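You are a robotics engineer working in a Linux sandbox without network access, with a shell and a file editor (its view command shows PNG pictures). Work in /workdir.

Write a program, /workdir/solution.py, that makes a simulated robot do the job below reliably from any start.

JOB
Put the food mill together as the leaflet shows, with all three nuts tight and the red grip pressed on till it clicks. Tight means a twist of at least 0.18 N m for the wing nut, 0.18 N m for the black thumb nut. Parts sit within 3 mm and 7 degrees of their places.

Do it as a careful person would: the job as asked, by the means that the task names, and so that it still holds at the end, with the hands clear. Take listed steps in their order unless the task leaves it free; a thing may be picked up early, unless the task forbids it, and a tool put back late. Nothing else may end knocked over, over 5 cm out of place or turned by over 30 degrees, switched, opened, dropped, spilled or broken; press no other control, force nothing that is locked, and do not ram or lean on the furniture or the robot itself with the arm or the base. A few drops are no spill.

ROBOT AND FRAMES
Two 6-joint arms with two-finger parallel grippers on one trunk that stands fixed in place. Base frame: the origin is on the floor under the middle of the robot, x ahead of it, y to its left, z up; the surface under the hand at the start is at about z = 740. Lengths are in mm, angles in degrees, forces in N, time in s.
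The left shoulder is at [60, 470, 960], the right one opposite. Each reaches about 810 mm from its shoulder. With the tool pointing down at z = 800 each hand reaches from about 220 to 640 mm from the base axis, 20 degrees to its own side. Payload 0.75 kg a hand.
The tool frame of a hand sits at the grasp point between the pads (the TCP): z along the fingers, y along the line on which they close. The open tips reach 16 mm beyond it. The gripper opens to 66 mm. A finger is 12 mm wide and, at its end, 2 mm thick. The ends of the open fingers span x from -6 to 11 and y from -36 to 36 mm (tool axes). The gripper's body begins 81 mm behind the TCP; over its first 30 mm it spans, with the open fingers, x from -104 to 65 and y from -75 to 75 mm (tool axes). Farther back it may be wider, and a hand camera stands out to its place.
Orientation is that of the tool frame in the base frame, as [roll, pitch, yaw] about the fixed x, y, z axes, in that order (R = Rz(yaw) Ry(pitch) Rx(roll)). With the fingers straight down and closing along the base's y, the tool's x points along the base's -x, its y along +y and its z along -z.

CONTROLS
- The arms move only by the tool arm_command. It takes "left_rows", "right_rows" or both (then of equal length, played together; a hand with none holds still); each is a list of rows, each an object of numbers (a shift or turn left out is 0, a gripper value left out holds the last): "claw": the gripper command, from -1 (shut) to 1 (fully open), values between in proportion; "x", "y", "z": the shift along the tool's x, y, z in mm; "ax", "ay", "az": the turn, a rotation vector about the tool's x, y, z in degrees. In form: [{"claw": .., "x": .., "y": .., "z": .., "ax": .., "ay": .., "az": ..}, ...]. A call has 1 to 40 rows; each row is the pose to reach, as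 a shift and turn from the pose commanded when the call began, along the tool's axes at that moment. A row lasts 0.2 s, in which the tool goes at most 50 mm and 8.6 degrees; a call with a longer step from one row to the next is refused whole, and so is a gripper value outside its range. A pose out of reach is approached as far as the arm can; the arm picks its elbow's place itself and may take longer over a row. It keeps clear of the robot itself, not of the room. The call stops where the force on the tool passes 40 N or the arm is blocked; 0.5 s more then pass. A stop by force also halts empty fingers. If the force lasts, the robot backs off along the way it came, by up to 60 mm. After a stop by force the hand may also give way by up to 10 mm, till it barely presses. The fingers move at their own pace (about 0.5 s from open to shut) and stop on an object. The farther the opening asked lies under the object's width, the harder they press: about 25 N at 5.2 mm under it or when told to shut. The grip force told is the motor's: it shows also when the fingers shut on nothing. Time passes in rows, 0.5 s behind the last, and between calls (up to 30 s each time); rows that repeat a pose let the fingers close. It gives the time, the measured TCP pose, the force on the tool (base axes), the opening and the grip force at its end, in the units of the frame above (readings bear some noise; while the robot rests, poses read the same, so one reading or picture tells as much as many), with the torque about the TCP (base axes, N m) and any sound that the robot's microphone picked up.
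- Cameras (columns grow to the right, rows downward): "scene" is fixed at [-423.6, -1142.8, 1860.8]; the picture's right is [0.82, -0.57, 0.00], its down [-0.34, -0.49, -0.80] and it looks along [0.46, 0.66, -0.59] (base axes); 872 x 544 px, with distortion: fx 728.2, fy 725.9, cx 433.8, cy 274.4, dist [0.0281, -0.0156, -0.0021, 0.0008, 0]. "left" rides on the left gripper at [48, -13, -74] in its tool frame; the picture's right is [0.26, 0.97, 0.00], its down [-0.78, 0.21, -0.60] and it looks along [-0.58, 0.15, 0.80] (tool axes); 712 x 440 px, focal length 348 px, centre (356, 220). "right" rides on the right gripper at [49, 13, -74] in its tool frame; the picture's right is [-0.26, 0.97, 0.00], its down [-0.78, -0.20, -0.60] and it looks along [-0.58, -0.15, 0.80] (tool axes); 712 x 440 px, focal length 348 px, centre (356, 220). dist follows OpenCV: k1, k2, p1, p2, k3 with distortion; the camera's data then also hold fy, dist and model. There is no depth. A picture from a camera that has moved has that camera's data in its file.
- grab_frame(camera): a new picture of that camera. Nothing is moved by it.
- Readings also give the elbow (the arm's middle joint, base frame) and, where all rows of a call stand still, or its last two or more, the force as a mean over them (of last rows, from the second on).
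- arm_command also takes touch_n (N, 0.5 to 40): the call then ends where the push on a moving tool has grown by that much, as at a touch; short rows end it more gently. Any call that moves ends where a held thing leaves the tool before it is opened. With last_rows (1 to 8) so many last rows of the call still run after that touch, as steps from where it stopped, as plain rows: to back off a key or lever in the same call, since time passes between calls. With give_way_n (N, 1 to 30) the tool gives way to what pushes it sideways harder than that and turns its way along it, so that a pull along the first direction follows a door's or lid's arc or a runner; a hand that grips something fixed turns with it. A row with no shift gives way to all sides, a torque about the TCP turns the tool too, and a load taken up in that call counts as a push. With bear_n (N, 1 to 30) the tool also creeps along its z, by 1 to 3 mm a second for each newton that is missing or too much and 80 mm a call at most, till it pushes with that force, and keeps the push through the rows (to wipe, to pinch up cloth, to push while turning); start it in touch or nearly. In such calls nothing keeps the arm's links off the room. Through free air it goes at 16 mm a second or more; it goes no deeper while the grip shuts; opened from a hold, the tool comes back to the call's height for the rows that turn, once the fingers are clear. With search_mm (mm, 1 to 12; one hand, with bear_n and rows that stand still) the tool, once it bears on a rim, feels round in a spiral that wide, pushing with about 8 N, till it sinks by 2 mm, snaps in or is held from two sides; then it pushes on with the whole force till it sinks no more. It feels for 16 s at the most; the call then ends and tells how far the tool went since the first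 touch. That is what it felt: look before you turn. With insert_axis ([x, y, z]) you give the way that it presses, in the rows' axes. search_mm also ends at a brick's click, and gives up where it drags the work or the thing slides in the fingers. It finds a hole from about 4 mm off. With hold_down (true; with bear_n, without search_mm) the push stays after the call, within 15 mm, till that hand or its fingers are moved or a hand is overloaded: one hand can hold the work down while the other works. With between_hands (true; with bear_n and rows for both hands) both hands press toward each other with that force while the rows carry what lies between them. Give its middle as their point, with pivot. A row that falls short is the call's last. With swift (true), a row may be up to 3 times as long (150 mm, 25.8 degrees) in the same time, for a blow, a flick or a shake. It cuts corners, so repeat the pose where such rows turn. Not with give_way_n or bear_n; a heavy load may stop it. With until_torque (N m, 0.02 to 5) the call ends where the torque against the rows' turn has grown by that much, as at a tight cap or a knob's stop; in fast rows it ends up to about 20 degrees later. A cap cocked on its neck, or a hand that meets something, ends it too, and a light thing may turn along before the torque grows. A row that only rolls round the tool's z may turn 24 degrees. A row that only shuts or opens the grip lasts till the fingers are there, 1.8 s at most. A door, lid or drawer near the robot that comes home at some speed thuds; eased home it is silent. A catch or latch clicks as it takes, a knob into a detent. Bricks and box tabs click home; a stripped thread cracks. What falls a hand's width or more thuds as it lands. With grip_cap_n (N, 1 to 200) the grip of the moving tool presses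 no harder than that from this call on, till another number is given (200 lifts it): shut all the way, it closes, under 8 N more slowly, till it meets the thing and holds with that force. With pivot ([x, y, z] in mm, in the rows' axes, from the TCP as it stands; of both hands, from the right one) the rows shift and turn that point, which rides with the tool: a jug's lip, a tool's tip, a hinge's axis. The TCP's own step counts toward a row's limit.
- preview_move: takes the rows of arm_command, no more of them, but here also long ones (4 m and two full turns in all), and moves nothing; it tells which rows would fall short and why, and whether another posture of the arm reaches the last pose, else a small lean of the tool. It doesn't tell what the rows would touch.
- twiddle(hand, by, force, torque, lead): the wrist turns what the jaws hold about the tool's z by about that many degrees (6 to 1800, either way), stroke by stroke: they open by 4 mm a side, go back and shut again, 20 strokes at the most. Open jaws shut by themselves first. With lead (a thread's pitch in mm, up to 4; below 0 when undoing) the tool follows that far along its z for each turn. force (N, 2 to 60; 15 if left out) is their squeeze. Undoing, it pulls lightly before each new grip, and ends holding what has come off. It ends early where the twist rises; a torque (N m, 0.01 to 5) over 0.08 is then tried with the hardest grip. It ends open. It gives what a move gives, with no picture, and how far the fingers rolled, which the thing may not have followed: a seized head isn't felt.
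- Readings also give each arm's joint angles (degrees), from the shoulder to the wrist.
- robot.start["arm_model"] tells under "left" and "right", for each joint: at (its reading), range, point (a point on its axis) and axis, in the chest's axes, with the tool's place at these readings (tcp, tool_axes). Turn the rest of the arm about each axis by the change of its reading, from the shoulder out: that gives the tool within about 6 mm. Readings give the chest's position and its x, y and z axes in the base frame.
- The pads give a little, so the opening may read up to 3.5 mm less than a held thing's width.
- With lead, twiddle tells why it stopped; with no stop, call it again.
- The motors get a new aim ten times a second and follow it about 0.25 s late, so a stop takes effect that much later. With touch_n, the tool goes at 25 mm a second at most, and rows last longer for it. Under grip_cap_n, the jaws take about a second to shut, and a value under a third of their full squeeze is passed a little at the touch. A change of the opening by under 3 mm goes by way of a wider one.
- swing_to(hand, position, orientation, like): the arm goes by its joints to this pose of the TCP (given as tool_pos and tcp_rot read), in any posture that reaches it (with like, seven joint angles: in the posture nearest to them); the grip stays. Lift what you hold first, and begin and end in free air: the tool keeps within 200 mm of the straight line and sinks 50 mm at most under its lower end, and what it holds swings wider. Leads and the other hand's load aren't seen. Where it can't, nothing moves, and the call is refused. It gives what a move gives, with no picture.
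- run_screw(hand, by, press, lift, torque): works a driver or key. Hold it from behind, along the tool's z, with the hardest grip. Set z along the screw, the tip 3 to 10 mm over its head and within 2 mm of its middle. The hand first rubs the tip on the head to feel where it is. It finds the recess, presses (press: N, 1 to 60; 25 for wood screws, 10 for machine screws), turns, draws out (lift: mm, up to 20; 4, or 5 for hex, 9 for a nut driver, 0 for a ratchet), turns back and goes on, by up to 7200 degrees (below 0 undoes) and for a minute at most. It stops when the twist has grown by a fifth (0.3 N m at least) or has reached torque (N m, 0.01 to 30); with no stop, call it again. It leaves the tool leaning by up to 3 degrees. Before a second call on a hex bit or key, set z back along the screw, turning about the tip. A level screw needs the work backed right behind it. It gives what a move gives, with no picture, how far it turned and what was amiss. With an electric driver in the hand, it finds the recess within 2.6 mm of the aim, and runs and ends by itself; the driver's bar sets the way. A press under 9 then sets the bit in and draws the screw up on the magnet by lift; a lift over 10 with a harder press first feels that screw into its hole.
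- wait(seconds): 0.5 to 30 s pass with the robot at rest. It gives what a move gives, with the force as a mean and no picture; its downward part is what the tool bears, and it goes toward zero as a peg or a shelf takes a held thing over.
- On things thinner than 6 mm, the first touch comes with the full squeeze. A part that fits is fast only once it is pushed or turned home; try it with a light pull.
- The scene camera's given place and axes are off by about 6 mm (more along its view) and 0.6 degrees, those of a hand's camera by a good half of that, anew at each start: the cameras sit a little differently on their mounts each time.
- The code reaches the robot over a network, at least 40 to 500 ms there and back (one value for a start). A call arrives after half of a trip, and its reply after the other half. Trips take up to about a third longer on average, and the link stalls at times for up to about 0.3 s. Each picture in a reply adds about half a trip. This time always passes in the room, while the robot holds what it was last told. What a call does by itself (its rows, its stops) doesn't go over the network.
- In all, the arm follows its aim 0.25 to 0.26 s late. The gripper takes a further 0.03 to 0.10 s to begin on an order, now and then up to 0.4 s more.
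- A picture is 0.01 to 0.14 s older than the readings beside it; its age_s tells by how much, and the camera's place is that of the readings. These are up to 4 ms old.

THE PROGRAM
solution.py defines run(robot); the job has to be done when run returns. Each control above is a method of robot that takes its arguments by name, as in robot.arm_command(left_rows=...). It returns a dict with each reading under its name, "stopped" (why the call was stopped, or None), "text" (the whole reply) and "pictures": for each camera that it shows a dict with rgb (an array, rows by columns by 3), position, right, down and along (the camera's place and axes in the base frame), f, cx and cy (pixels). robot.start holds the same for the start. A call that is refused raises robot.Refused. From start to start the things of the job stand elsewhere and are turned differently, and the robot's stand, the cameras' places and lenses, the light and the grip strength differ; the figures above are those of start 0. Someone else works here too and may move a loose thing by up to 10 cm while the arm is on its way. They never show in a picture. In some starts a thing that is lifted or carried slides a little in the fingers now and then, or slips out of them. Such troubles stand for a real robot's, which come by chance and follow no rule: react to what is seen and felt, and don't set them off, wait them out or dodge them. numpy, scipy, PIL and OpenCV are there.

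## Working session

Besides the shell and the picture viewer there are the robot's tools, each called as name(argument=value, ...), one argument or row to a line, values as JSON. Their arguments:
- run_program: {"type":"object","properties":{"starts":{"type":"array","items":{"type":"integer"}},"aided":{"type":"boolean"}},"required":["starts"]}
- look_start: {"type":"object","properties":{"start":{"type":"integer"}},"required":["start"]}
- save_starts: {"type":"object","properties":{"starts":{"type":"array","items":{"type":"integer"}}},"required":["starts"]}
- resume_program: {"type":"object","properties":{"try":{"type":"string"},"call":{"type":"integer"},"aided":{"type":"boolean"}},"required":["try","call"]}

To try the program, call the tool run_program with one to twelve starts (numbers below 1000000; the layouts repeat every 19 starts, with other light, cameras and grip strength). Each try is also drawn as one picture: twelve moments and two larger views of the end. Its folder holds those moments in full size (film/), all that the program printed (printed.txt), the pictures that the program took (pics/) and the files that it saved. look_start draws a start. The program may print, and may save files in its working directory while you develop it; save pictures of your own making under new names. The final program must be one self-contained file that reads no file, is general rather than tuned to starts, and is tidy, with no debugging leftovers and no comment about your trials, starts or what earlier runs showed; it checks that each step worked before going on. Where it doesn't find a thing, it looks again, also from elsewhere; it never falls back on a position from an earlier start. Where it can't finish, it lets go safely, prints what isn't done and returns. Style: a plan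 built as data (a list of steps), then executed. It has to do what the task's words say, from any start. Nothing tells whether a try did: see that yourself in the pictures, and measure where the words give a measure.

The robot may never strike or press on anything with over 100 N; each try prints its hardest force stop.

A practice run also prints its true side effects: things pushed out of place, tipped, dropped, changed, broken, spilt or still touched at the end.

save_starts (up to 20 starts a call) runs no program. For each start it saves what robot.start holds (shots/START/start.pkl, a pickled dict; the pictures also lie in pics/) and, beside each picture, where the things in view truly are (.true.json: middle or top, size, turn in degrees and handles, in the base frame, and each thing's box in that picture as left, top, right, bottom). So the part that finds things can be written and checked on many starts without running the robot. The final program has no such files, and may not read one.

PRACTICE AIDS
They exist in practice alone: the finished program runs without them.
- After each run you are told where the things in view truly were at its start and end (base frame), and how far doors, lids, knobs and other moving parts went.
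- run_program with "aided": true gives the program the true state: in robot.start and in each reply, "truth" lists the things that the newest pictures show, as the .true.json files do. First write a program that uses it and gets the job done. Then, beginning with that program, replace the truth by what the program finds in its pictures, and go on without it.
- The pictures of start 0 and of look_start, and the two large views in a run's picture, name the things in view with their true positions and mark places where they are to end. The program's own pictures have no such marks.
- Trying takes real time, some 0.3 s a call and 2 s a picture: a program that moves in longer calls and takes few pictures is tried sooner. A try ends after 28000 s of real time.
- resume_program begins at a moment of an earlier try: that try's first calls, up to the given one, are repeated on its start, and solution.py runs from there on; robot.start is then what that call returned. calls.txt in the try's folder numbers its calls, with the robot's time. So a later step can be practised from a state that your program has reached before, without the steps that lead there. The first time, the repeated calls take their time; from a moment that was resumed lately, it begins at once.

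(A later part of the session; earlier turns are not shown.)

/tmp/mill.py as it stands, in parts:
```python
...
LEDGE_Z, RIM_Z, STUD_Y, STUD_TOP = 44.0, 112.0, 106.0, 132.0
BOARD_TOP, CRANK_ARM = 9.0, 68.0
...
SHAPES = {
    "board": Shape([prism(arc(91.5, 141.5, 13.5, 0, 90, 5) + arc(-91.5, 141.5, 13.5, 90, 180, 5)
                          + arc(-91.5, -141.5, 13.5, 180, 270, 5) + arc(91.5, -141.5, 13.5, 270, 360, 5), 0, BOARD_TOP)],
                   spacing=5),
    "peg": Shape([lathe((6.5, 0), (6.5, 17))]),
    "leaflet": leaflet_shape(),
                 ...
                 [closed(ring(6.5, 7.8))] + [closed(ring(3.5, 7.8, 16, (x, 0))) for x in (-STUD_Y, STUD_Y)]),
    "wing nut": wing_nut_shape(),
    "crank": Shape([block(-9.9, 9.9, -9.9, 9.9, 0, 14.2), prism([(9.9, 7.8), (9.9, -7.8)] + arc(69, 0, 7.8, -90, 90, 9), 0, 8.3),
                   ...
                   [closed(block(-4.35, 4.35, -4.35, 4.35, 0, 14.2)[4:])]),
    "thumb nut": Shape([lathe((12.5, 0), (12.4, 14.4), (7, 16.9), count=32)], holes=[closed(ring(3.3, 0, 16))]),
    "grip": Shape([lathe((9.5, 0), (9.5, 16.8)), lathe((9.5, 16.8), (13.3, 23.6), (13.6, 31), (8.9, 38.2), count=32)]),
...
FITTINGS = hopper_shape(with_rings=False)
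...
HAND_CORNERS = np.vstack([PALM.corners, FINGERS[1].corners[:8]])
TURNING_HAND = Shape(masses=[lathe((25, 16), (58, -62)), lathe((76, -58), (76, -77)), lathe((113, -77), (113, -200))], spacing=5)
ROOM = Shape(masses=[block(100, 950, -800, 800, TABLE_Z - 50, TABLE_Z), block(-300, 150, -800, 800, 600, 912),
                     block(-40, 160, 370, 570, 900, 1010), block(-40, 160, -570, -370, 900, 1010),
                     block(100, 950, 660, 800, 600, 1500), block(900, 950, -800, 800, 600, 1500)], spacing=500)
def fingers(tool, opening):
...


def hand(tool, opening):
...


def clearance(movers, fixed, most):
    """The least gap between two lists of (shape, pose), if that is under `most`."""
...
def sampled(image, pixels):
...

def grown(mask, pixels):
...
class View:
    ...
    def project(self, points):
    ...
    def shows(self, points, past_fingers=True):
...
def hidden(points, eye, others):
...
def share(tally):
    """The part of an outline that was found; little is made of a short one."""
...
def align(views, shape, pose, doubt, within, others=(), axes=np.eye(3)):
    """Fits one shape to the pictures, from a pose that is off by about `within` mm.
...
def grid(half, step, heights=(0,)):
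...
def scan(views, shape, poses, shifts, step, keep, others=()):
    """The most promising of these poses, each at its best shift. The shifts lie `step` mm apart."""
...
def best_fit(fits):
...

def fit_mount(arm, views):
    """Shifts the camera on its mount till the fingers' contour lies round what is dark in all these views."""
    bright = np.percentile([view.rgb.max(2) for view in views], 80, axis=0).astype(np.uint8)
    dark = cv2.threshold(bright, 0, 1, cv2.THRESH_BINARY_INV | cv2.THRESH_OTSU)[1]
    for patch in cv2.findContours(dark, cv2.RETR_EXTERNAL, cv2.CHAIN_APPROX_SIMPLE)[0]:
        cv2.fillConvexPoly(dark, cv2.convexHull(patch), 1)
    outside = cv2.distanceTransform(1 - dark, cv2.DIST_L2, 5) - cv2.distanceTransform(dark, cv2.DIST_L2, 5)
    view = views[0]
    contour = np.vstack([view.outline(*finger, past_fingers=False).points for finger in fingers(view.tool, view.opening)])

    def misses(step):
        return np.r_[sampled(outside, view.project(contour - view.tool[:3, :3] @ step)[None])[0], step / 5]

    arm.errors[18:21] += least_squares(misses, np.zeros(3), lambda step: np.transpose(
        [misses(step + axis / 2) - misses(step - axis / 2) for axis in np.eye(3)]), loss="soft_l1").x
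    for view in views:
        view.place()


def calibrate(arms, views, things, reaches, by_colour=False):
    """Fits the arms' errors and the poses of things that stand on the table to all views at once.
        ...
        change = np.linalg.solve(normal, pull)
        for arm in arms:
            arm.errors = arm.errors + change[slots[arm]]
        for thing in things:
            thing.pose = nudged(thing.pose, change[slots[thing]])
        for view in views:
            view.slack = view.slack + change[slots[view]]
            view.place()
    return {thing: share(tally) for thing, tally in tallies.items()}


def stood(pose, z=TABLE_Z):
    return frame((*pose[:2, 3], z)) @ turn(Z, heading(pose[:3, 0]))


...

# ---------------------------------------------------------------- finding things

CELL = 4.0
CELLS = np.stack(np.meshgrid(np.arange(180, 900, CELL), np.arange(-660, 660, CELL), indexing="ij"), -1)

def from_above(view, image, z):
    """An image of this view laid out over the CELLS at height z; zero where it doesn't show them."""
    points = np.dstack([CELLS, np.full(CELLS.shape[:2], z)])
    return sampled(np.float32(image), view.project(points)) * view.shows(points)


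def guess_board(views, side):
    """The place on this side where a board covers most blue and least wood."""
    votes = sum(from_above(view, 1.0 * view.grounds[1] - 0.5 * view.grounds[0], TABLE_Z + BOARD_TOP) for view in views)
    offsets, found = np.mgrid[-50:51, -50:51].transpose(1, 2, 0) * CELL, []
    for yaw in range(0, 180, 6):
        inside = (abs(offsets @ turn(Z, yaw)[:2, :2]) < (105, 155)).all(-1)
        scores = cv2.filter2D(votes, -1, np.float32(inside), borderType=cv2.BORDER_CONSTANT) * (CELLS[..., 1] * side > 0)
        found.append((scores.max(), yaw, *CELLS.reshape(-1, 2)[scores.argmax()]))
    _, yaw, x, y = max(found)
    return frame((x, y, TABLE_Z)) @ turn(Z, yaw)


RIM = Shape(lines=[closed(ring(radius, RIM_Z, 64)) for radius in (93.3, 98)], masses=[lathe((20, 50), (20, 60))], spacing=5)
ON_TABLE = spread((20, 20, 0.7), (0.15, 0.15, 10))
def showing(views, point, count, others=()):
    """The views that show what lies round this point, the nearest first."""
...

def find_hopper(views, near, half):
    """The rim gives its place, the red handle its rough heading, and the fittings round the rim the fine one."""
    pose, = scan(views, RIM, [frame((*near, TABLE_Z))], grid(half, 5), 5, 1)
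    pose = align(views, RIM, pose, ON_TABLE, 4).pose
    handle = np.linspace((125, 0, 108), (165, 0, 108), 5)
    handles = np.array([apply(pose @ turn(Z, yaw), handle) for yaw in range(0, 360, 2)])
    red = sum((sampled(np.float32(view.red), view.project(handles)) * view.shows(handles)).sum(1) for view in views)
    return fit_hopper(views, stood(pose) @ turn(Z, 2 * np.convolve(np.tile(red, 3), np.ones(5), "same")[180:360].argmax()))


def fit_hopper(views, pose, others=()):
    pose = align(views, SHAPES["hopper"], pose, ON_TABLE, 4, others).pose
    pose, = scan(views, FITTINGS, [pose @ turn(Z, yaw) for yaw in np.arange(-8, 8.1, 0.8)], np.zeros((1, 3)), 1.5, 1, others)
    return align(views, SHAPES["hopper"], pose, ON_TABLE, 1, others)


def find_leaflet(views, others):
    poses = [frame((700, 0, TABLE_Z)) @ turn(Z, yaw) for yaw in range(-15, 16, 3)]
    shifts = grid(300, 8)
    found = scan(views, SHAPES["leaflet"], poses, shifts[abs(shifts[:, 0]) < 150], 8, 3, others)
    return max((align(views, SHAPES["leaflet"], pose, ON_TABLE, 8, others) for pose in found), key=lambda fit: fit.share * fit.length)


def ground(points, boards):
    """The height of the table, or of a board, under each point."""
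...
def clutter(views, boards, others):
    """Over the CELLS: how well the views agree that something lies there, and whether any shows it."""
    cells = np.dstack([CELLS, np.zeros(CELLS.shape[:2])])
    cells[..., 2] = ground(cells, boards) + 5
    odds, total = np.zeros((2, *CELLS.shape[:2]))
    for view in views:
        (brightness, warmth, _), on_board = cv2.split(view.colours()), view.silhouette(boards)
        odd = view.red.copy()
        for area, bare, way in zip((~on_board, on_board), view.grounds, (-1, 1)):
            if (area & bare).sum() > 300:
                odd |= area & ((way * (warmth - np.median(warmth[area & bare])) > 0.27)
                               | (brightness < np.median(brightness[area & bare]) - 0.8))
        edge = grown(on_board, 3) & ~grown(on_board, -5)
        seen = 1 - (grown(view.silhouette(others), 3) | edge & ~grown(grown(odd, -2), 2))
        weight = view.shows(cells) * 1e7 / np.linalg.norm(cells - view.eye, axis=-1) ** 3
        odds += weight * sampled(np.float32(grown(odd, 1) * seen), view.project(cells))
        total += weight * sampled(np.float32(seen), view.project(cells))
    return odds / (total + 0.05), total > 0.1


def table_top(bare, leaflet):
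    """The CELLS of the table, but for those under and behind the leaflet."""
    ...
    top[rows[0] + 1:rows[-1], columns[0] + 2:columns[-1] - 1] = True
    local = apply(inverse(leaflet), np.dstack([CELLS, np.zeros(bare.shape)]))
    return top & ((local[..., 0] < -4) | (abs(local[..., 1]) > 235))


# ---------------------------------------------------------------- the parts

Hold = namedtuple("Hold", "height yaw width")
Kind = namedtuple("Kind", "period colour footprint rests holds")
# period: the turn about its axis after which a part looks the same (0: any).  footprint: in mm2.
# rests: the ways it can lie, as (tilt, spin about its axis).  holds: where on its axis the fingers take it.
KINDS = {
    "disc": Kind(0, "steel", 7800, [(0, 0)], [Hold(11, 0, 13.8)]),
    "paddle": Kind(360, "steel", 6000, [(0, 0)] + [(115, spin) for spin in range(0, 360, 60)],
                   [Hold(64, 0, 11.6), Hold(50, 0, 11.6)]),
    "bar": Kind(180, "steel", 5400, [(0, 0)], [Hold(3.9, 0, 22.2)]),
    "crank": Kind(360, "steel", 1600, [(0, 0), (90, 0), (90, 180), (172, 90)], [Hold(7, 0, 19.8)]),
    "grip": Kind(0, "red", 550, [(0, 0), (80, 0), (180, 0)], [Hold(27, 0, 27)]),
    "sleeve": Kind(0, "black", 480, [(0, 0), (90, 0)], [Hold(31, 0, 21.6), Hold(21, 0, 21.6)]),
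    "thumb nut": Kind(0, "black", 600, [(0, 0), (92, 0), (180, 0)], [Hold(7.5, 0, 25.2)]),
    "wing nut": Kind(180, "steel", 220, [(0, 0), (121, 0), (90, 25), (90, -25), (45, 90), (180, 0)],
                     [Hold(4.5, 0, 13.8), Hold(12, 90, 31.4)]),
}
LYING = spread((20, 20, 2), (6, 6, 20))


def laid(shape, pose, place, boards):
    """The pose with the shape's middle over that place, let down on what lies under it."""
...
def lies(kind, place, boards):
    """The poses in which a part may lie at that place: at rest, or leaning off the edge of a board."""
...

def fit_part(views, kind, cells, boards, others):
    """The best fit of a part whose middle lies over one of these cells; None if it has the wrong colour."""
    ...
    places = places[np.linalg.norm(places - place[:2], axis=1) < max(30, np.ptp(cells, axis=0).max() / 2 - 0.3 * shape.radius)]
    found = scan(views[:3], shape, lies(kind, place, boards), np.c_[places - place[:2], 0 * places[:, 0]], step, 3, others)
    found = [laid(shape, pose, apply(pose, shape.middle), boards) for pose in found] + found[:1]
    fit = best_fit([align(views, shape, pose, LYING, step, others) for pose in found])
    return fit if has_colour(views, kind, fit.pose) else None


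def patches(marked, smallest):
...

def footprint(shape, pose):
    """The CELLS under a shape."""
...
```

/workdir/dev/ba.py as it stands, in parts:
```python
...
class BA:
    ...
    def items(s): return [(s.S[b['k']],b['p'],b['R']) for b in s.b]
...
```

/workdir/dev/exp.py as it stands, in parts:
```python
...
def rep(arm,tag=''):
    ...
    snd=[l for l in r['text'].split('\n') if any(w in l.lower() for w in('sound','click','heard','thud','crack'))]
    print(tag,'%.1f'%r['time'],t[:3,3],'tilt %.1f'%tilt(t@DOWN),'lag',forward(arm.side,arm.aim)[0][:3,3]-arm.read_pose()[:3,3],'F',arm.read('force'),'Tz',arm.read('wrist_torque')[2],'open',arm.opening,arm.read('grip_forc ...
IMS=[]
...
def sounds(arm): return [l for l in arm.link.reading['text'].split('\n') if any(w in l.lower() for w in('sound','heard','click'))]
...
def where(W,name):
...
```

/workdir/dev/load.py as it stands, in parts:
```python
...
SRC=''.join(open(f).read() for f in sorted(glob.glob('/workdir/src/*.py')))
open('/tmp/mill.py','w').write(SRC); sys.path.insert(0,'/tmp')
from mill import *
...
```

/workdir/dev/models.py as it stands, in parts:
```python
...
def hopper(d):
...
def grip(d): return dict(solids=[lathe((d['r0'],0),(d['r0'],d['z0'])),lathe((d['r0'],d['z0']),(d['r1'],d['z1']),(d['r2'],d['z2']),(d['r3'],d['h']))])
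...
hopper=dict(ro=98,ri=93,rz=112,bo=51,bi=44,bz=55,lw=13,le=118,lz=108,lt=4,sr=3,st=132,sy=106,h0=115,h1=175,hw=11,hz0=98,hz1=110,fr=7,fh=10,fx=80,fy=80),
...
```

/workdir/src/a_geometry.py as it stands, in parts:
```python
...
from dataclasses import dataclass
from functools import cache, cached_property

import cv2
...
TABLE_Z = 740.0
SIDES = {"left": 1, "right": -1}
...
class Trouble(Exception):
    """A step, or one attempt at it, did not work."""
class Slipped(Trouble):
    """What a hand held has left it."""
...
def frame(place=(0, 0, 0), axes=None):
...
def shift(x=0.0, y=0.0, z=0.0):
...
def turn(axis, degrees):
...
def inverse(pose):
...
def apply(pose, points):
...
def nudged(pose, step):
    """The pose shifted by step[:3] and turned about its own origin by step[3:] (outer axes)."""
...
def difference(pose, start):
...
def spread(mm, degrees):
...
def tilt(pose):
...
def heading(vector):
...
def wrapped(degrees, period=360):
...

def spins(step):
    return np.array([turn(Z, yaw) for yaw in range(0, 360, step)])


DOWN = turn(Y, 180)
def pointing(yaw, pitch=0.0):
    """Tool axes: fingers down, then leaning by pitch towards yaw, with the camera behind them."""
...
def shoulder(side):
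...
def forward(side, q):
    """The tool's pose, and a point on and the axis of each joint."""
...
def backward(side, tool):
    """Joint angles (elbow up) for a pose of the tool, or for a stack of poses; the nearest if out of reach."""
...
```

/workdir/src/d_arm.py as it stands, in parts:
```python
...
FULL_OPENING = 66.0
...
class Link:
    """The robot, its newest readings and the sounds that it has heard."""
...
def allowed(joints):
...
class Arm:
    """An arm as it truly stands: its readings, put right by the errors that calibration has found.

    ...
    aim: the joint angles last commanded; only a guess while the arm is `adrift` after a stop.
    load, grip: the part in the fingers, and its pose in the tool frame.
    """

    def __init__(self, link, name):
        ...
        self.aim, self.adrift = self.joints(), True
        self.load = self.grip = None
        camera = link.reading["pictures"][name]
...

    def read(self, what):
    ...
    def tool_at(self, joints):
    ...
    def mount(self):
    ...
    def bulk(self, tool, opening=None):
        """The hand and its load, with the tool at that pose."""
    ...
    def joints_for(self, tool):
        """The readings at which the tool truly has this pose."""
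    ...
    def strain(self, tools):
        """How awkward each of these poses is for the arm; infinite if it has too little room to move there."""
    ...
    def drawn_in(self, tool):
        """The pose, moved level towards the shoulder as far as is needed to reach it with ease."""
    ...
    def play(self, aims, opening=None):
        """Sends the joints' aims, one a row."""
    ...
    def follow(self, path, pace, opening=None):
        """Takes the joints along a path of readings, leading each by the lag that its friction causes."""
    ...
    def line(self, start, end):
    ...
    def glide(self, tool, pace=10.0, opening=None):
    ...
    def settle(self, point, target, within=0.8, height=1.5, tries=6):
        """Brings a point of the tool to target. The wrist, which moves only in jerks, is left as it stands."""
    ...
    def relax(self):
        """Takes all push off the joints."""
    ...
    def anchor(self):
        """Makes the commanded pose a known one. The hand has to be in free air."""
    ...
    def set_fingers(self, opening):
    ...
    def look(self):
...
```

```bash
cd /workdir; cat > src/e_survey.py <<'E'
# ---------------------------------------------------------------- calibration

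@dataclass(eq=False)
class Thing:
    name: str
    kind: str
    pose: np.ndarray = None       # in the base frame; None while it is not found or is in a hand
    last_seen: np.ndarray = None
    fitted: bool = False          # whether it has its place in the mill

    @property
    def shape(self):
        return SHAPES[self.kind]

    @property
    def middle(self):
        return apply(self.pose, self.shape.middle)


VIEW_DOUBT = spread(0.3, 0.07)
STANDING_DOUBT = spread((100, 100, 0.1), (0.03, 0.03, 30))


def stood(pose):
    return frame((*pose[:2, 3], TABLE_Z)) @ turn(Z, heading(pose[:3, 0]))


def scenery(things, but=()):
    return [(thing.shape, thing.pose) for thing in things if thing.pose is not None and thing not in but]


E
python - <<'E'
old=open('/workdir/src_old/c_vision.py').read() if 0 else None
import re,subprocess
s=open('/tmp/mill.py').read()
i=s.index('def fit_mount('); j=s.index('def stood(pose, z=')
body=s[i:j]
i=s.index('# ---------------------------------------------------------------- finding things'); j=s.index('# ---------------------------------------------------------------- the parts')
find=s[i:j]
a=find.index('def from_above('); b=find.index('def guess_board(')
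find=find[:a]+'''def over_cells(z):
    return np.dstack([CELLS, np.broadcast_to(z, CELLS.shape[:2])])


def at_cells(values, points):
    index = np.rint((points[..., :2] - CELLS[0, 0]) / CELL).astype(int).clip(0, np.array(values.shape) - 1)
    return values[index[..., 0], index[..., 1]]


def distance_from(marked):
    return CELL * cv2.distanceTransform(np.uint8(~marked), cv2.DIST_L2, 5)


def footprint(things):
    """The CELLS under these shapes."""
    mask = np.zeros(CELLS.shape[:2], np.uint8)
    for shape, pose in things:
        corners = (apply(pose, shape.corners)[:, :2] - CELLS[0, 0]) / CELL
        cv2.fillConvexPoly(mask, cv2.convexHull(np.int32(np.rint(corners[:, ::-1]))), 1)
    return mask > 0


'''+find[b:]
find=find.replace("    votes = sum(from_above(view, 1.0 * view.grounds[1] - 0.5 * view.grounds[0], TABLE_Z + BOARD_TOP) for view in views)\n","    cells = over_cells(TABLE_Z + BOARD_TOP)\n    votes = sum(sampled(np.float32(view.grounds[1] - 0.5 * view.grounds[0]), view.project(cells)) * view.shows(cells) for view in views)\n")
find=find.replace("    cells = np.dstack([CELLS, np.zeros(CELLS.shape[:2])])\n    cells[..., 2] = ground(cells, boards) + 5\n","    cells = over_cells(ground(over_cells(TABLE_Z), boards) + 5)\n")
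find=find.replace("np.dstack([CELLS, np.zeros(bare.shape)])","over_cells(TABLE_Z)")
a=find.index('def find_hopper('); b=find.index('def find_leaflet(')
find=find[:a]+'''def find_hopper(views, near, half):
    """The rim gives its place, the red handle its rough heading, and the fittings round the rim the fine one."""
    pose, = scan(views, RIM, [frame((*near, TABLE_Z))], grid(half, 5), 5, 1)
    pose = align(views, RIM, pose, ON_TABLE, 4).pose
    handle = np.linspace((125, 0, 108), (165, 0, 108), 5)
    handles = np.array([apply(pose @ turn(Z, yaw), handle) for yaw in range(0, 360, 2)])
    red = sum((sampled(np.float32(view.red), view.project(handles)) * view.shows(handles)).sum(1) for view in views)
    return fit_hopper(views, pose @ turn(Z, 2 * np.convolve(np.tile(red, 3), np.ones(5), "same")[180:360].argmax()), 4)


def fit_hopper(views, pose, within, others=()):
    shape, doubt = SHAPES["hopper"], spread((3 * within, 3 * within, 0.7), (0.2, 0.2, 1.5))
    first = align(views, shape, stood(pose), doubt, within, others)
    turned, = scan(views, FITTINGS, [first.pose @ turn(Z, yaw) for yaw in np.arange(-8, 8.1, 0.8)], np.zeros((1, 3)), 1.5, 1, others)
    second = align(views, shape, stood(turned), doubt, 1.2, others)
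    return second if second.share > first.share + 0.004 else first


'''+find[b:]
open('/workdir/src/e_survey.py','a').write(body+find)
p='/workdir/src/f_parts.py'; s=open(p).read()
i=s.index('def footprint(')
s=s[:i]+'''def find_part(views, kind, marked, boards, others):
    """The best fit of a part among the marked CELLS, or None."""
    area, best = KINDS[kind].footprint, None
    for cells in sorted(patches(marked, 0.3 * area), key=lambda cells: abs(np.log(len(cells) * CELL ** 2 / area))):
        fit = fit_part(views, kind, cells, boards, others)
        if fit and fit.share > (best.share if best else FOUND):
            best = fit
        if best and best.share > 0.6:
            break
    return best


'''
s=s.replace("LYING = spread((20, 20, 2), (6, 6, 20))","LYING = spread((20, 20, 2), (6, 6, 20))\nFOUND = 0.42")
s=s.replace('''    found = scan(views[:3], shape, lies(kind, place, boards), np.c_[places - place[:2], 0 * places[:, 0]], step, 3, others)
    found = [laid(shape, pose, apply(pose, shape.middle), boards) for pose in found] + found[:1]
    fit = best_fit([align(views, shape, pose, LYING, step, others) for pose in found])
''','''    found = scan(views[:3], shape, lies(kind, place, boards), np.c_[places - place[:2], 0 * places[:, 0]], step, None, others)
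    by_tilt = {round(tilt(pose)): pose for pose in found[::-1]}
    found = [pose for pose in found if by_tilt[round(tilt(pose))] is pose]
    found = found[:1] + [laid(shape, pose, apply(pose, shape.middle), boards) for pose in found[:3] + [by_tilt[0]]]
    fit = likeliest([align(views, shape, pose, LYING, step, others) for pose in found])
''')
s=s.replace('''def fit_part(''','''def likeliest(fits):
    """The best fit; where there is little between them, one that stands upright."""
    return max(fits, key=lambda fit: fit.share + 0.05 * (tilt(fit.pose) < 6))


def fit_part(''')
s=s.replace('Hold = namedtuple("Hold", "height yaw width")','Hold = namedtuple("Hold", "height width yaw step")')
s=s.replace("Hold(11, 0, 13.8)","Hold(11, 13.8, 0, 15)").replace("Hold(64, 0, 11.6), Hold(50, 0, 11.6)","Hold(62, 11.6, 0, 15), Hold(73, 11.6, 0, 15)").replace("Hold(3.9, 0, 22.2)","Hold(3.9, 22.2, 0, 180)").replace("Hold(7, 0, 19.8)","Hold(7, 19.8, 0, 180)").replace("Hold(27, 0, 27)","Hold(27, 27, 0, 15)").replace("Hold(31, 0, 21.6), Hold(21, 0, 21.6)","Hold(31, 21.6, 0, 15), Hold(21, 21.6, 0, 15)").replace("Hold(7.5, 0, 25.2)","Hold(7.5, 25.5, 0, 15)").replace("Hold(4.5, 0, 13.8), Hold(12, 90, 31.4)","Hold(4.5, 13.8, 0, 180), Hold(12, 31.4, 90, 180)")
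s=s.replace("holds: where on its axis the fingers take it.","\n# holds: where on its axis the fingers take it, how wide it is there, and from which sides (yaw, then every step).")
s=s.replace("about its axis).  \n","about its axis).\n")
open(p,'w').write(s)
E
cat > src/g_bench.py <<'E'
# ---------------------------------------------------------------- moving about and looking

# x, y, z, yaw and pitch of the left hand; the right one mirrors them.
HIGH_VIEWS = [(290, 380, 1060, -5, -5), (420, 340, 1050, -20, -5), (520, 420, 1020, -5, 5), (440, 440, 1030, -95, 0),
              (430, 230, 1030, -85, 0), (430, 130, 1010, -35, 15), (300, 220, 1010, -105, -5), (520, 250, 1000, -175, -8)]
LOW_VIEWS = [(330, 300, 935, 65, 20), (570, 290, 935, -30, 20), (300, 110, 935, -70, 10), (450, 470, 935, -130, 20)]
PARTS = {"disc": "disc", "paddle": "paddle", "bar": "bar", "crank": "crank", "grip": "grip", "sleeve": "sleeve",
         "thumb nut": "thumb nut", "first wing nut": "wing nut", "second wing nut": "wing nut"}
CLEAR = 15.0


def steady(path):
    return allowed(np.array(path[-1])) and abs(np.diff(path, axis=0)).max(initial=0) < 0.4


class Bench:
    """The two arms, and what is known of the things on the table."""

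    def __init__(self, robot):
        self.link = Link(robot)
        self.arms = [Arm(self.link, name) for name in SIDES]
        kinds = {"left board": "board", "right board": "board", "peg": "peg", "leaflet": "leaflet", "hopper": "hopper", **PARTS}
        self.things = {name: Thing(name, kind) for name, kind in kinds.items()}
        self.hopper, self.top = self.things["hopper"], None
        self.random, self.failures = np.random.default_rng(0), 0

    def other(self, arm):
        return self.arms[arm is self.arms[0]]

    def nearest(self, point):
        return min(self.arms, key=lambda arm: np.linalg.norm(point - shoulder(arm.side)))

    def scenery(self, *but):
        return scenery(self.things.values(), but)

    def boards(self):
        return scenery(thing for thing in self.things.values() if thing.kind == "board")

    def loose(self):
        return [self.things[name] for name in PARTS if not self.things[name].fitted]

    def obstacles(self, *but):
        return [(ROOM, np.eye(4))] + self.scenery(*but)

    def whim(self, count):
        """Small random costs, so that after a failure things are tried another way."""
        return self.random.uniform(0, min(self.failures, 3), count)

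    def route(self, arm, goal, opening):
        """Joint paths that lead up, across and down to the goal, no higher than is needed."""
        ends, other = (arm.tool(), goal), self.other(arm)
        fixed = self.obstacles() + other.bulk(other.tool())
        openings = arm.opening, opening, opening
        margins = [clearance(arm.bulk(pose, width), fixed, CLEAR + 2) - 2 for pose, width in zip(ends, openings)]
        margins.insert(1, CLEAR)
        levels = [pose[2, 3] for pose in ends]
        outwards = [[Z] + [-pose[:3, 2]] * int(10 < tilt(pose @ DOWN) < 65) for pose in ends]
        for ways in product(*outwards):
            for level in sorted([max(levels), *min(levels) + np.arange(0, 300, 20)]):
                over = [pose if level <= pose[2, 3] else arm.drawn_in(frame(way * (level - pose[2, 3]) / way[2]) @ pose)
                        for pose, way in zip(ends, ways)]
                first, last = arm.line(ends[0], over[0]), arm.line(over[1], goal)
                count = int(abs(last[0] - first[-1]) @ (550, 550, 450, 200, 200, 100) / 20) + 2
                legs = first, list(np.linspace(first[-1], arm.joints_for(over[1]), count)), last
                if all(map(steady, legs)) and all(clearance(arm.bulk(arm.tool_at(joints), openings[k]), fixed, margins[k]) >= margins[k]
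                                                  for k in (1, 2, 0) for joints in legs[k][::-1]):
                    return legs
        raise Trouble(f"the {arm.name} hand has no free way")

    def travel(self, arm, goal, opening=None):
        if arm.adrift:
            arm.anchor()
        up, across, down = self.route(arm, goal, arm.opening if opening is None else opening)
        if len(up) > 1:
            arm.follow(up, 22)
        arm.follow(across, 25 if arm.load else 36, opening)
        if len(down) > 1:
            arm.follow(down, 18)

    def park(self, arm):
        place = frame((270, 480 * arm.side, 1080)) @ DOWN
        if np.linalg.norm(difference(arm.tool(), place) / spread(40, 15)) > 1:
            self.travel(arm, place)
            arm.anchor()

    def go(self, arm, goal, opening=None):
        """Takes a hand to the goal, once the other one is out of the way."""
        self.park(self.other(arm))
        self.travel(arm, goal, opening)

    def survey(self, arm, stations):
        views = []
        for x, y, z, yaw, pitch in stations:
            tool = frame(np.r_[x, y * arm.side, z] + 8 * self.whim(3)) @ pointing(yaw * arm.side, pitch)
            if allowed(arm.joints_for(tool)) and clearance(hand(tool, FULL_OPENING), self.obstacles(), 20) >= 20:
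                self.go(arm, tool, FULL_OPENING)
                views.append(arm.look())
        return views

    def views_of(self, point, radius, *but):
        """Close views from two sides of what lies within radius of the point."""
        arm = self.nearest(point)
        arm = self.other(arm) if arm.load else arm
        azimuth, fixed, views = heading(point - shoulder(arm.side)), self.obstacles(), []
        cover = [item for item in self.scenery(*but) if item[0] is not SHAPES["board"]]
        for side in (-1, 1) if arm.side * arm.joints()[5] > 0 else (1, -1):
            choices = np.array(list(product(range(20, 160, 20), range(0, 60, 12), 55 + 0.7 * radius + np.array([0, 30, 70, 130]))))
            tools = np.array([frame(point) @ pointing(azimuth, pitch) @ turn(Z, side * roll) @ shift(x=0.4 * back - 18, z=-back)
                              for roll, pitch, back in choices])
            costs = arm.strain(tools) + abs(choices - (60, 0, 0)) @ (1 / 40, 1 / 30, 1 / 30) + self.whim(len(tools))
            around = point + grid(0.3 * radius, 0.3 * radius)
            for tool in tools[cheapest(costs, len(costs))]:
                if (clearance(hand(tool, FULL_OPENING), fixed, CLEAR + 3) >= CLEAR + 3
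                        and hidden(around, (tool @ arm.mount())[:3, 3], cover).mean() < 0.3):
                    self.go(arm, tool, FULL_OPENING)
                    views.append(arm.look())
                    break
        if not views:
            raise Trouble("no camera gets a free view")
        return views

    def find_loose(self, views):
        """Checks the loose parts that these views show, and finds those that are missing."""
        boards, standing = self.boards(), scenery(self.things.values(), but=self.loose())
        odds, seen = clutter(views, boards, standing[len(boards):])
        if self.top is None:
            self.top = table_top(seen & (odds < 0.3), self.things["leaflet"].pose)
        marked = cv2.morphologyEx(np.uint8((odds > 0.5) & self.top), cv2.MORPH_OPEN, np.ones((2, 2))) > 0
        for part in self.loose():
            near = showing(views, part.middle, 4, standing[len(boards):]) if part.pose is not None else []
            if len(near) > 2:
                fit = align(near, part.shape, part.pose, LYING, 2, self.scenery(part))
                part.pose, part.last_seen = fit.pose if fit.share > 0.3 else None, part.middle
        for part in self.loose():
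            if part.pose is None and all(arm.load is not part for arm in self.arms):
                fit = find_part(views, part.kind, marked & ~grown(footprint(scenery(self.loose())), 1), boards,
                                self.scenery()[len(boards):])
                part.pose = fit and fit.pose

    def search(self, part):
        """Looks over the table for a part that is not where it was."""
        first, views = self.arms[0] if part.last_seen is None else self.nearest(part.last_seen), []
        for arm in (first, self.other(first)):
            if not arm.load:
                views += self.survey(arm, HIGH_VIEWS + LOW_VIEWS)
                self.refit_hopper(showing(views, self.hopper.pose[:3, 3] + RIM_Z * Z, 4))
                self.find_loose(views)
                if part.pose is not None:
                    return
        raise Trouble(f"the {part.name} is not to be seen")

    def locate(self, part):
        """Measures from close by how a loose part lies, after searching for it if need be."""
        for _ in range(3):
            if part.pose is None:
                self.search(part)
            views, others = self.views_of(part.middle, part.shape.radius, part), self.scenery(part)
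            anew = fit_part(views, part.kind, (part.middle + grid(8, CELL))[:, :2], self.boards(), others)
            fit = likeliest([align(views, part.shape, part.pose, LYING, 2.5, others)] + [anew] * (anew is not None))
            part.pose, part.last_seen = fit.pose if fit.share > FOUND else None, part.middle
            if part.pose is not None:
                return
        raise Trouble(f"the {part.name} is not where it seemed to be")

    def move_mill(self, pose):
        change = pose @ inverse(self.hopper.pose)
        for thing in self.things.values():
            if thing.fitted or thing is self.hopper:
                thing.pose = change @ thing.pose

    def refit_hopper(self, views, held=()):
        """Follows the hopper, and what is in it, to where these views show it."""
        if not views:
            return
        others = self.scenery(self.hopper) + list(held)
        fit = fit_hopper(views, self.hopper.pose, 2.5, others)
        if fit.share < FOUND:
            near, = scan(views, RIM, [stood(self.hopper.pose)], grid(21, 3), 3, 1, held)
            fit = best_fit([fit, fit_hopper(views, near, 2.5, others)])
        if fit.share > 0.3:
            self.move_mill(fit.pose)
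        elif fit.length > 300:
            self.seek_hopper()
            raise Trouble("the hopper was not where it had been")

    def seek_hopper(self):
        centre = self.hopper.pose[:3, 3] + RIM_Z * Z
        fit = find_hopper(self.views_of(centre, 260, *self.things.values()), centre[:2], 130)
        if fit.share > 0.3:
            self.move_mill(fit.pose)

    def refit_on_mill(self, views, part, held=(), turns=0):
        """Follows a fitted part that has a little play, or may have turned by up to `turns` degrees."""
        others, pose = self.scenery(part) + list(held), part.pose
        doubt = spread((0.8, 0.8, 0.3), (0.2, 0.2, 3))
        fits = [align(views, part.shape, pose, doubt, 1.2, others)]
        if turns and KINDS[part.kind].period:
            found = scan(views, part.shape, [pose @ turn(Z, yaw) for yaw in range(-turns, turns, 2)], grid(1, 1), 1.5, 3, others)
            fits += [align(views, part.shape, start, doubt, 1.2, others) for start in found]
        fit = best_fit(fits)
        if fit.share > 0.25:
            part.pose = flush(fit.pose, pose)
        return fit

    def check_grip(self, arm, view):
        """Measures how the load sits in the fingers, in which it may have slid."""
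        part, tool, others = arm.load, view.tool, self.scenery()
        if arm.opening < arm.hold.width - 5:
            raise Slipped(f"the {part.name} is gone from the fingers")
        axes = tool[:3, :3]
        fit = align([view], part.shape, tool @ arm.taken, spread((0.7, 0.3, 0.7), (0.7, 1.5, 0.7)), 1.2, others, axes)
        found = scan([view], part.shape, [tool @ turn(Y, pitch) @ arm.taken for pitch in range(-24, 25, 3)],
                     grid(9, 1.5)[:, [0, 2, 1]] @ axes.T, 1.5, 2, others)
        slid = best_fit([align([view], part.shape, pose, spread((2, 0.3, 2), (1, 4, 1)), 1.5, others, axes) for pose in found])
        if slid.share > max(fit.share + 0.08, 0.3):
            fit, arm.taken = slid, inverse(tool) @ slid.pose
        if fit.share > 0.25:
            arm.grip = inverse(tool) @ fit.pose


def flush(pose, seat):
    """The pose, set square on the plane of the seat."""
    local = inverse(seat) @ pose
    return seat @ shift(*local[:2, 3]) @ turn(Z, heading(local[:3, 0]))


def cheapest(costs, count):
    order = np.argsort(costs)[:count]
    return order[np.isfinite(costs[order])]


E
cat > src/h_plan.py <<'E'
# ---------------------------------------------------------------- choosing grasps and places

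Grasp = namedtuple("Grasp", "cost hold pose")
Choice = namedtuple("Choice", "cost index opening")
Way = namedtuple("Way", "cost arm hold start grasp opening target release")
APPROACH, HOVER = 35.0, 7.0


@cache
def grasps(kind):
    """The tool poses, in the part's frame, at which the fingers can shut on it."""
    found, part = [], [(SHAPES[kind], np.eye(4))]
    for rank, hold in enumerate(KINDS[kind].holds):
        for pitch, beyond in product(range(-98, 99, 7), (8, 5, 3, 2, 1)):
            pose = shift(z=hold.height) @ turn(Z, hold.yaw) @ pointing(0, pitch) @ shift(x=-2.5, z=beyond - 16)
            if all(clearance(hand(turn(Z, spin) @ pose, hold.width + 4), part, 1) > 0.7 for spin in (0, 180)):
                found.append(Grasp(rank + min(abs(pitch) / 35, 1.5) ** 2 + 1.2 / beyond, hold, pose))
    return found


def hand_costs(arm, tools, floor, lift):
    """What it costs to have the tool at each of these poses, back along its axis, and higher by lift."""
    costs = np.full(len(tools), np.inf)
    above = np.flatnonzero((tools[:, 2, :3] @ HAND_CORNERS.T).min(1) + tools[:, 2, 3] > floor + 0.6)
    tools = tools[above]
    poses = np.array([tools, tools @ shift(z=-APPROACH), shift(z=lift) @ tools])
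    costs[above] = arm.strain(poses.reshape(-1, 4, 4)).reshape(3, -1).max(0) + 1 + tools[:, 2, 2]
    return costs


def roomiest(bench, part, tools, costs, width, lift):
    """Of these tool poses, the cheapest at which the hand has room to open, shut and back off."""
    grounds = [(ROOM, np.eye(4))] + bench.boards()
    others, best = bench.scenery(part)[len(grounds) - 1:], None
    for index in cheapest(costs, 16):
        tool = tools[index]
        for extra, opening in ((0, width + 16), (0.8, width + 8)):
            if best and best.cost <= costs[index] + extra:
                break
            there = hand(tool, opening) + fingers(tool, width + 2)
            if clearance(there, grounds, 1) < 0.6:
                continue
            gap = clearance(there, others, 6)
            for pose in (tool @ shift(z=-APPROACH / 2), tool @ shift(z=-APPROACH), shift(z=lift / 2) @ tool, shift(z=lift) @ tool):
                gap = clearance(hand(pose, opening), others, gap) if gap > 1.5 else gap
            cost = costs[index] + extra + (6 - gap) / 4
            if gap > 1.5 and not (best and best.cost < cost):
                best = Choice(cost, index, opening)
    return best


def plan(bench, part, targets, extras=0.0, floors=TABLE_Z, lift=15.0):
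    """The best way to take a part and bring it to one of the target poses with one hand, or None."""
    starts = [part.pose] + [part.pose @ shift(z=2 * part.shape.middle[2]) @ DOWN] * (part.kind in ("sleeve", "bar"))
    floor, rough, best = apply(part.pose, part.shape.corners)[:, 2].min() - 2 * BOARD_TOP * (tilt(part.pose) > 3) - 2, [], None
    for arm, start, grasp in product(bench.arms, starts, grasps(part.kind)):
        takes = spins(grasp.hold.step) @ grasp.pose
        costs = grasp.cost + hand_costs(arm, start @ takes, max(floor, TABLE_Z), 15) + bench.whim(len(takes))
        if np.isfinite(costs.min()):
            bound = costs.min() + (hand_costs(arm, targets @ takes[costs.argmin()], floors, lift) + extras).min()
            rough.append((bound, arm, start, grasp.hold, takes, costs))
    for bound, arm, start, hold, takes, costs in sorted(rough, key=lambda entry: entry[0]):
        if bound > (best.cost - 0.5 if best else 50):
            break
        take = roomiest(bench, part, start @ takes, costs, hold.width, 15)
        if take:
            tools = targets @ takes[take.index]
            put = roomiest(bench, part, tools, hand_costs(arm, tools, floors, lift) + extras, hold.width, lift)
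            if put and not (best and best.cost < take.cost + put.cost):
                best = Way(take.cost + put.cost, arm, hold, start, takes[take.index], take.opening, targets[put.index], put.opening)
    return best


SPOTS = np.array([frame((x, y, 0)) for x, y in product(range(275, 640, 25), range(-525, 526, 25))])


def resting_places(bench, part, rest, keep_off=False):
    """Poses, by spot and heading, in which the part may be set down; what each costs; and the ground under each."""
    on_board = footprint(bench.boards())
    level = np.maximum(distance_from(on_board), distance_from(~on_board))
    room = distance_from(~bench.top | keep_off | footprint(bench.scenery(part)[len(bench.boards()):]))
    corners = apply(rest, part.shape.corners)
    middle = apply(rest, part.shape.middle)
    poses = SPOTS[:, None] @ spins(30) @ shift(-middle[0], -middle[1], -corners[:, 2].min()) @ rest
    sample = part.shape.cloud[::len(part.shape.cloud) // 60 + 1]
    points = sample @ poses[..., :3, :3].swapaxes(-1, -2) + poses[..., None, :3, 3]
    floors = np.broadcast_to(TABLE_Z + BOARD_TOP * at_cells(on_board, SPOTS[:, None, :3, 3]), poses.shape[:2])
    poses[..., 2, 3] += floors
    free = at_cells(room, points).min(-1)
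    return poses, np.where((at_cells(level, points).min(-1) > 10) & (free > 16), np.clip(50 - free, 0, None) / 20, np.inf), floors


def onward_costs(bench, part, poses, seats, lift):
    """What it would cost to bring the part to its seat from each of these upright resting poses."""
    best = np.full(poses.shape[:2], np.inf)
    for arm, (_, group) in product(bench.arms, groupby(grasps(part.kind), lambda grasp: grasp.pose[:3, 2].round(3).tolist())):
        grasp = next((grasp for grasp in group if apply(grasp.pose, HAND_CORNERS)[:, 2].min() > 0.7), None)
        if grasp and grasp.hold == KINDS[part.kind].holds[0]:
            tools = seats @ grasp.pose
            end = roomiest(bench, part, tools, hand_costs(arm, tools, TABLE_Z, lift), grasp.hold.width, lift)
            if end:
                costs = hand_costs(arm, (poses @ grasp.pose).reshape(-1, 4, 4), TABLE_Z, 15).reshape(best.shape)
                for places in range(0, 12, max(grasp.hold.step // 30, 1)):
                    best = np.minimum(best, grasp.cost + end.cost + np.roll(costs, places, 1))
    return best


def ways_to_rest(part):
    """How a part may be set down, and at what cost: upright, so that it tips upright, or in another way."""
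    yield 0, np.eye(4)
    if part.kind in ("wing nut", "thumb nut", "paddle"):
        yield 2, turn(X, 14)
        yield 3, turn(X, 26)
    for slant, spin in KINDS[part.kind].rests[1:]:
        yield 5 + slant / 45, turn(X, slant) @ turn(Z, spin)


def plan_relay(bench, part, seats=None, lift=0.0, keep_off=False):
    """The best way to set a part down elsewhere: off the `keep_off` CELLS, or where it is easier to bring to its seat."""
    best, onward = None, 0.0
    for extra, rest in ways_to_rest(part):
        if best and best.cost < extra + 6 or tilt(rest) > max(tilt(part.pose) + (10 if seats is None else -25), 0):
            continue
        poses, costs, floors = resting_places(bench, part, rest, keep_off)
        if seats is not None and not extra:
            onward = onward_costs(bench, part, poses, seats, lift)
        away = np.linalg.norm(poses[..., :2, 3] - part.pose[:2, 3], axis=-1)
        costs = (costs + extra + away / 400 + (onward if seats is None or not extra else onward.min(1, keepdims=True))).ravel()
        good = np.flatnonzero(np.isfinite(costs))
        good = bench.random.permutation(good)[:900]
        way = plan(bench, part, poses.reshape(-1, 4, 4)[good], costs[good], floors.ravel()[good]) if len(good) else None
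        best = way if way and not (best and best.cost < way.cost) else best
    return best


FEET = np.array([(85 * x, 85 * y, 0) for x in (-1, 1) for y in (-1, 1)])
HANDLE = np.linspace((100, 0, 0), (175, 0, 0), 4)


def carried(poses, points):
    return points @ poses[..., :3, :3].swapaxes(-1, -2) + poses[..., None, :3, 3]


def slid(pose, steps):
    """The pose after each of these steps on the table (x, y and degrees)."""
    angles = np.radians(steps[..., 2]) + np.arctan2(pose[1, 0], pose[0, 0])
    poses = np.zeros((*angles.shape, 4, 4)) + stood(pose)
    poses[..., :2, 3] += steps[..., :2]
    poses[..., :2, :2] = np.moveaxis([[np.cos(angles), -np.sin(angles)], [np.sin(angles), np.cos(angles)]], (0, 1), (-2, -1))
    return poses


def upright_strain(arm, points):
    tools = np.zeros((len(points), 4, 4)) + pointing(-40 * arm.side)
    tools[:, :3, 3] = points
    return arm.strain(tools)


def plan_hopper(bench):
    """Where to slide the hopper so that the hands can work on it: the poses on the way, and the parts that lie in it."""
    steps = np.array(list(product(range(-220, 101, 10), range(-120, 121, 10), range(-90, 91, 10))), float)
    goals, moved = slid(bench.hopper.pose, steps), np.hypot(*steps[:, :2].T)
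    costs = steps.any(1) * (1.5 + moved / 60 + abs(steps[:, 2]) / 40 + ((moved > 45) | (abs(steps[:, 2]) > 25)))
    for points in carried(goals, np.array([(0, 0, 170), (0, STUD_Y, 165), (0, -STUD_Y, 165)])).swapaxes(0, 1):
        costs += 1.5 * np.minimum(*(upright_strain(arm, points) for arm in bench.arms))
    bar = bench.things["bar"]
    arm = bench.nearest(bar.middle if bar.pose is not None else bench.hopper.middle)
    costs += np.min([arm.strain(goals @ shift(z=160) @ pointing(yaw, pitch) @ shift(z=-14)) + (pitch / 35) ** 2
                     for yaw in (90, -90) for pitch in range(0, 43, 14)], axis=0).clip(None, 6)
    order = cheapest(costs, 5000)
    paths, costs = slid(bench.hopper.pose, steps[order, None] * np.linspace(0, 1, 13)[:, None]), costs[order]
    feet, moving = carried(paths, FEET), steps[order].any(1)
    room = at_cells(distance_from(~bench.top | footprint(bench.boards())), feet)
    costs[(room < np.minimum(room[:, :1] - 2, 16)).any((1, 2)) | (room[:, -1].min(1) < 16) & moving] = np.inf
    blocked = {}
    for part in bench.loose():
        if part.pose is not None:
            room = distance_from(footprint(scenery([part])))
            tall = apply(part.pose, part.shape.corners)[:, 2].max() > TABLE_Z + 70
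            bowl = at_cells(room, paths[..., :3, 3])
            handle = at_cells(room, carried(paths, HANDLE))
            blocked[part] = moving & ((at_cells(room, feet).min((1, 2)) < 18) | (bowl.min(1) < (110 if tall else 75))
                                      | (bowl[:, -1] < 118) | (handle[:, 0 if tall else -1:].min((1, 2)) < 24))
            costs += 2.5 * blocked[part]
    if not np.isfinite(costs).any():
        raise Trouble("there is no place for the hopper within reach")
    best = (costs + moving * bench.whim(len(costs)) / 2).argmin()
    return paths[best] if moving[best] else None, [part for part in blocked if blocked[part][best]]


def plan_drag(bench, path):
    """The arm, and its grasp on the rim, that slide the hopper along the path."""
    options = []
    for arm, angle, flip in product(bench.arms, (30, 45, 60, 120, 135, 150, 180, 210, 225, 240, 300, 315, 330), (90, -90)):
        grasp = turn(Z, angle) @ shift(x=91, z=105) @ turn(Y, 33) @ pointing(flip)
        tools = np.vstack([path[:1] @ grasp @ shift(z=-50), path @ grasp, path[-1:] @ grasp @ shift(z=-50)])
        cost = arm.strain(tools).max() + bench.whim(1)[0]
        if np.isfinite(cost) and steady([arm.joints_for(tool) for tool in tools]):
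            options.append((cost, arm, grasp, tools))
    for _, arm, grasp, tools in sorted(options, key=lambda option: option[0]):
        if all(clearance(hand(tool, 40), bench.obstacles(bench.hopper), 10) >= 10 for tool in tools):
            return arm, grasp
    raise Trouble("no hand gets at the hopper's rim")


def plan_post(bench, arm, turning):
    """A pose of the shut hand in the way of the crank, clear of the other hand as it turns at `turning`."""
    choices = np.array(list(product(range(0, 360, 10), range(-60, 61, 15), (78, 70), (0, 180))))
    tools = np.array([stood(bench.hopper.pose) @ turn(Z, angle) @ shift(x=54, z=136) @ pointing(180 + skew, pitch)
                      @ turn(Z, flip) @ shift(x=-2.5, z=-16) for angle, skew, pitch, flip in choices])
    costs = (np.maximum(arm.strain(tools), arm.strain(shift(z=60) @ tools)) + (choices[:, 1] / 50) ** 2
             + (78 - choices[:, 2]) / 10 + choices[:, 3] / 180 + bench.whim(len(tools)))
    for tool in tools[cheapest(costs, 400)]:
        if (clearance(hand(tool, 0), [(TURNING_HAND, turning)], 8) >= 8
                and all(clearance(hand(shift(z=z) @ tool, 0), bench.obstacles(), 6) >= 6 for z in (0, 20, 40))):
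            return tool
    raise Trouble("no hand can hold the crank back")


E
cat > src/i_job.py <<'E'
# ---------------------------------------------------------------- handling a part

def back_off(arm, mm=APPROACH):
    arm.glide(arm.drawn_in(arm.tool() @ shift(z=-mm)))


def take(bench, part, way):
    """Grips a part and lifts it clear."""
    arm, part.pose = way.arm, way.start
    bench.go(arm, part.pose @ way.grasp @ shift(z=-APPROACH), way.opening)
    fit = align([arm.look()], part.shape, part.pose, spread((1, 1, 0.3), (0.5, 0.5, 1.5)), 1.5, bench.scenery(part))
    if fit.share > 0.3:
        part.pose = fit.pose
    elif fit.length > 150:
        raise Trouble(f"the {part.name} has moved")
    tool = part.pose @ way.grasp
    arm.glide(tool, 6)
    arm.settle(16 * Z, apply(tool, 16 * Z), 1.2, 1.2)
    arm.set_fingers(0)
    if not -4.5 < arm.opening - way.hold.width < 2:
        arm.set_fingers(way.opening)
        raise Trouble(f"the fingers did not shut on the {part.name} as they should")
    held = shift(z=way.hold.height)
    planned = inverse(way.grasp) @ held
    off = difference(inverse(arm.tool()) @ part.pose @ held, planned)
    arm.grip = arm.taken = nudged(planned, off * (1, 0, 1, 0, 1, 0)) @ inverse(held)
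    arm.load, arm.hold, part.pose = part, way.hold, None
    arm.glide(arm.drawn_in(shift(z=15) @ arm.tool()), 6)
    bench.check_grip(arm, arm.look())


def let_go(arm, opening):
    arm.relax()
    arm.load.pose, arm.load = arm.tool() @ arm.grip, None
    arm.set_fingers(opening)
    back_off(arm)


def set_down(bench, arm, target, opening):
    bench.go(arm, shift(z=20) @ target @ inverse(arm.grip))
    bench.check_grip(arm, arm.look())
    tool = target @ inverse(arm.grip)
    if clearance(hand(tool, opening), bench.obstacles(), 0) < -3:
        tool = target @ inverse(arm.taken)
    arm.glide(shift(z=-1) @ tool, 5)
    let_go(arm, opening)


def relay(bench, part, way):
    if way is None:
        raise Trouble(f"no hand can take the {part.name} as it lies")
    take(bench, part, way)
    set_down(bench, way.arm, way.target, way.release)


def lay_aside(bench, arm):
    """Sets the load down on a free spot, in the best way that the grip allows."""
    part, width = arm.load, arm.hold.width
    for _, rest in ways_to_rest(part):
        poses, costs, floors = resting_places(bench, part, rest)
        poses = poses.reshape(-1, 4, 4)
        tools = poses @ inverse(arm.grip)
        costs = costs.ravel() + hand_costs(arm, tools, floors.ravel() - 3, 20) + np.linalg.norm(tools[:, :3, 3] - arm.tool()[:3, 3], axis=1) / 200
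        choice = roomiest(bench, part, shift(z=3) @ tools, costs + bench.whim(len(costs)), width, 20)
        if choice:
            return set_down(bench, arm, poses[choice.index], choice.opening)
    raise Trouble(f"there is nowhere to lay the {part.name}")


def recover(bench, trouble):
    """Brings both hands clear and empty after something has gone wrong."""
    for arm in bench.arms:
        if arm.load and (isinstance(trouble, Slipped) or arm.opening < arm.hold.width - 5):
            arm.load.last_seen, arm.load = arm.tool()[:3, 3], None
        if arm.load:
            arm.glide(arm.drawn_in(shift(z=20) @ arm.tool()), 6)
            lay_aside(bench, arm)
        elif clearance(arm.bulk(arm.tool()), bench.obstacles(), 12) < 12:
            arm.set_fingers(min(arm.opening + 16, FULL_OPENING) if arm.read("grip_force") > 5 and arm.opening > 1.5 else None)
            back_off(arm)


def lower(arm, seat, height):
    """Lowers the load on to its seat from that height, feeling round where it catches."""
    def tool(offset, z):
        return seat @ offset @ shift(z=z) @ inverse(arm.grip)

    def reached():
        return (inverse(seat) @ arm.tool() @ arm.grip)[2, 3]

    offset = np.eye(4)
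    while height > -2:
        height = max(height - 9, -2.5)
        arm.glide(tool(offset, height), 4)
        caught = reached()
        if caught < max(height + 3, 1.5):
            continue
        for k in range(1, 15):
            angle, radius = 2.4 * k, 0.8 * k ** 0.5
            offset = shift(radius * np.cos(angle), radius * np.sin(angle)) @ turn(Z, np.sin(1.3 * k) * k * 30 / arm.load.shape.radius)
            arm.glide(tool(offset, caught - 4), 3)
            if reached() < caught - 2:
                break
        else:
            return caught
        height = reached()
    return reached()


def press(bench, arm, heard):
    """Presses the load on, a little harder each time, till it clicks."""
    for _ in range(9):
        if any(word in sound for sound in bench.link.sounds[heard:] for word in ("snap", "click")):
            return
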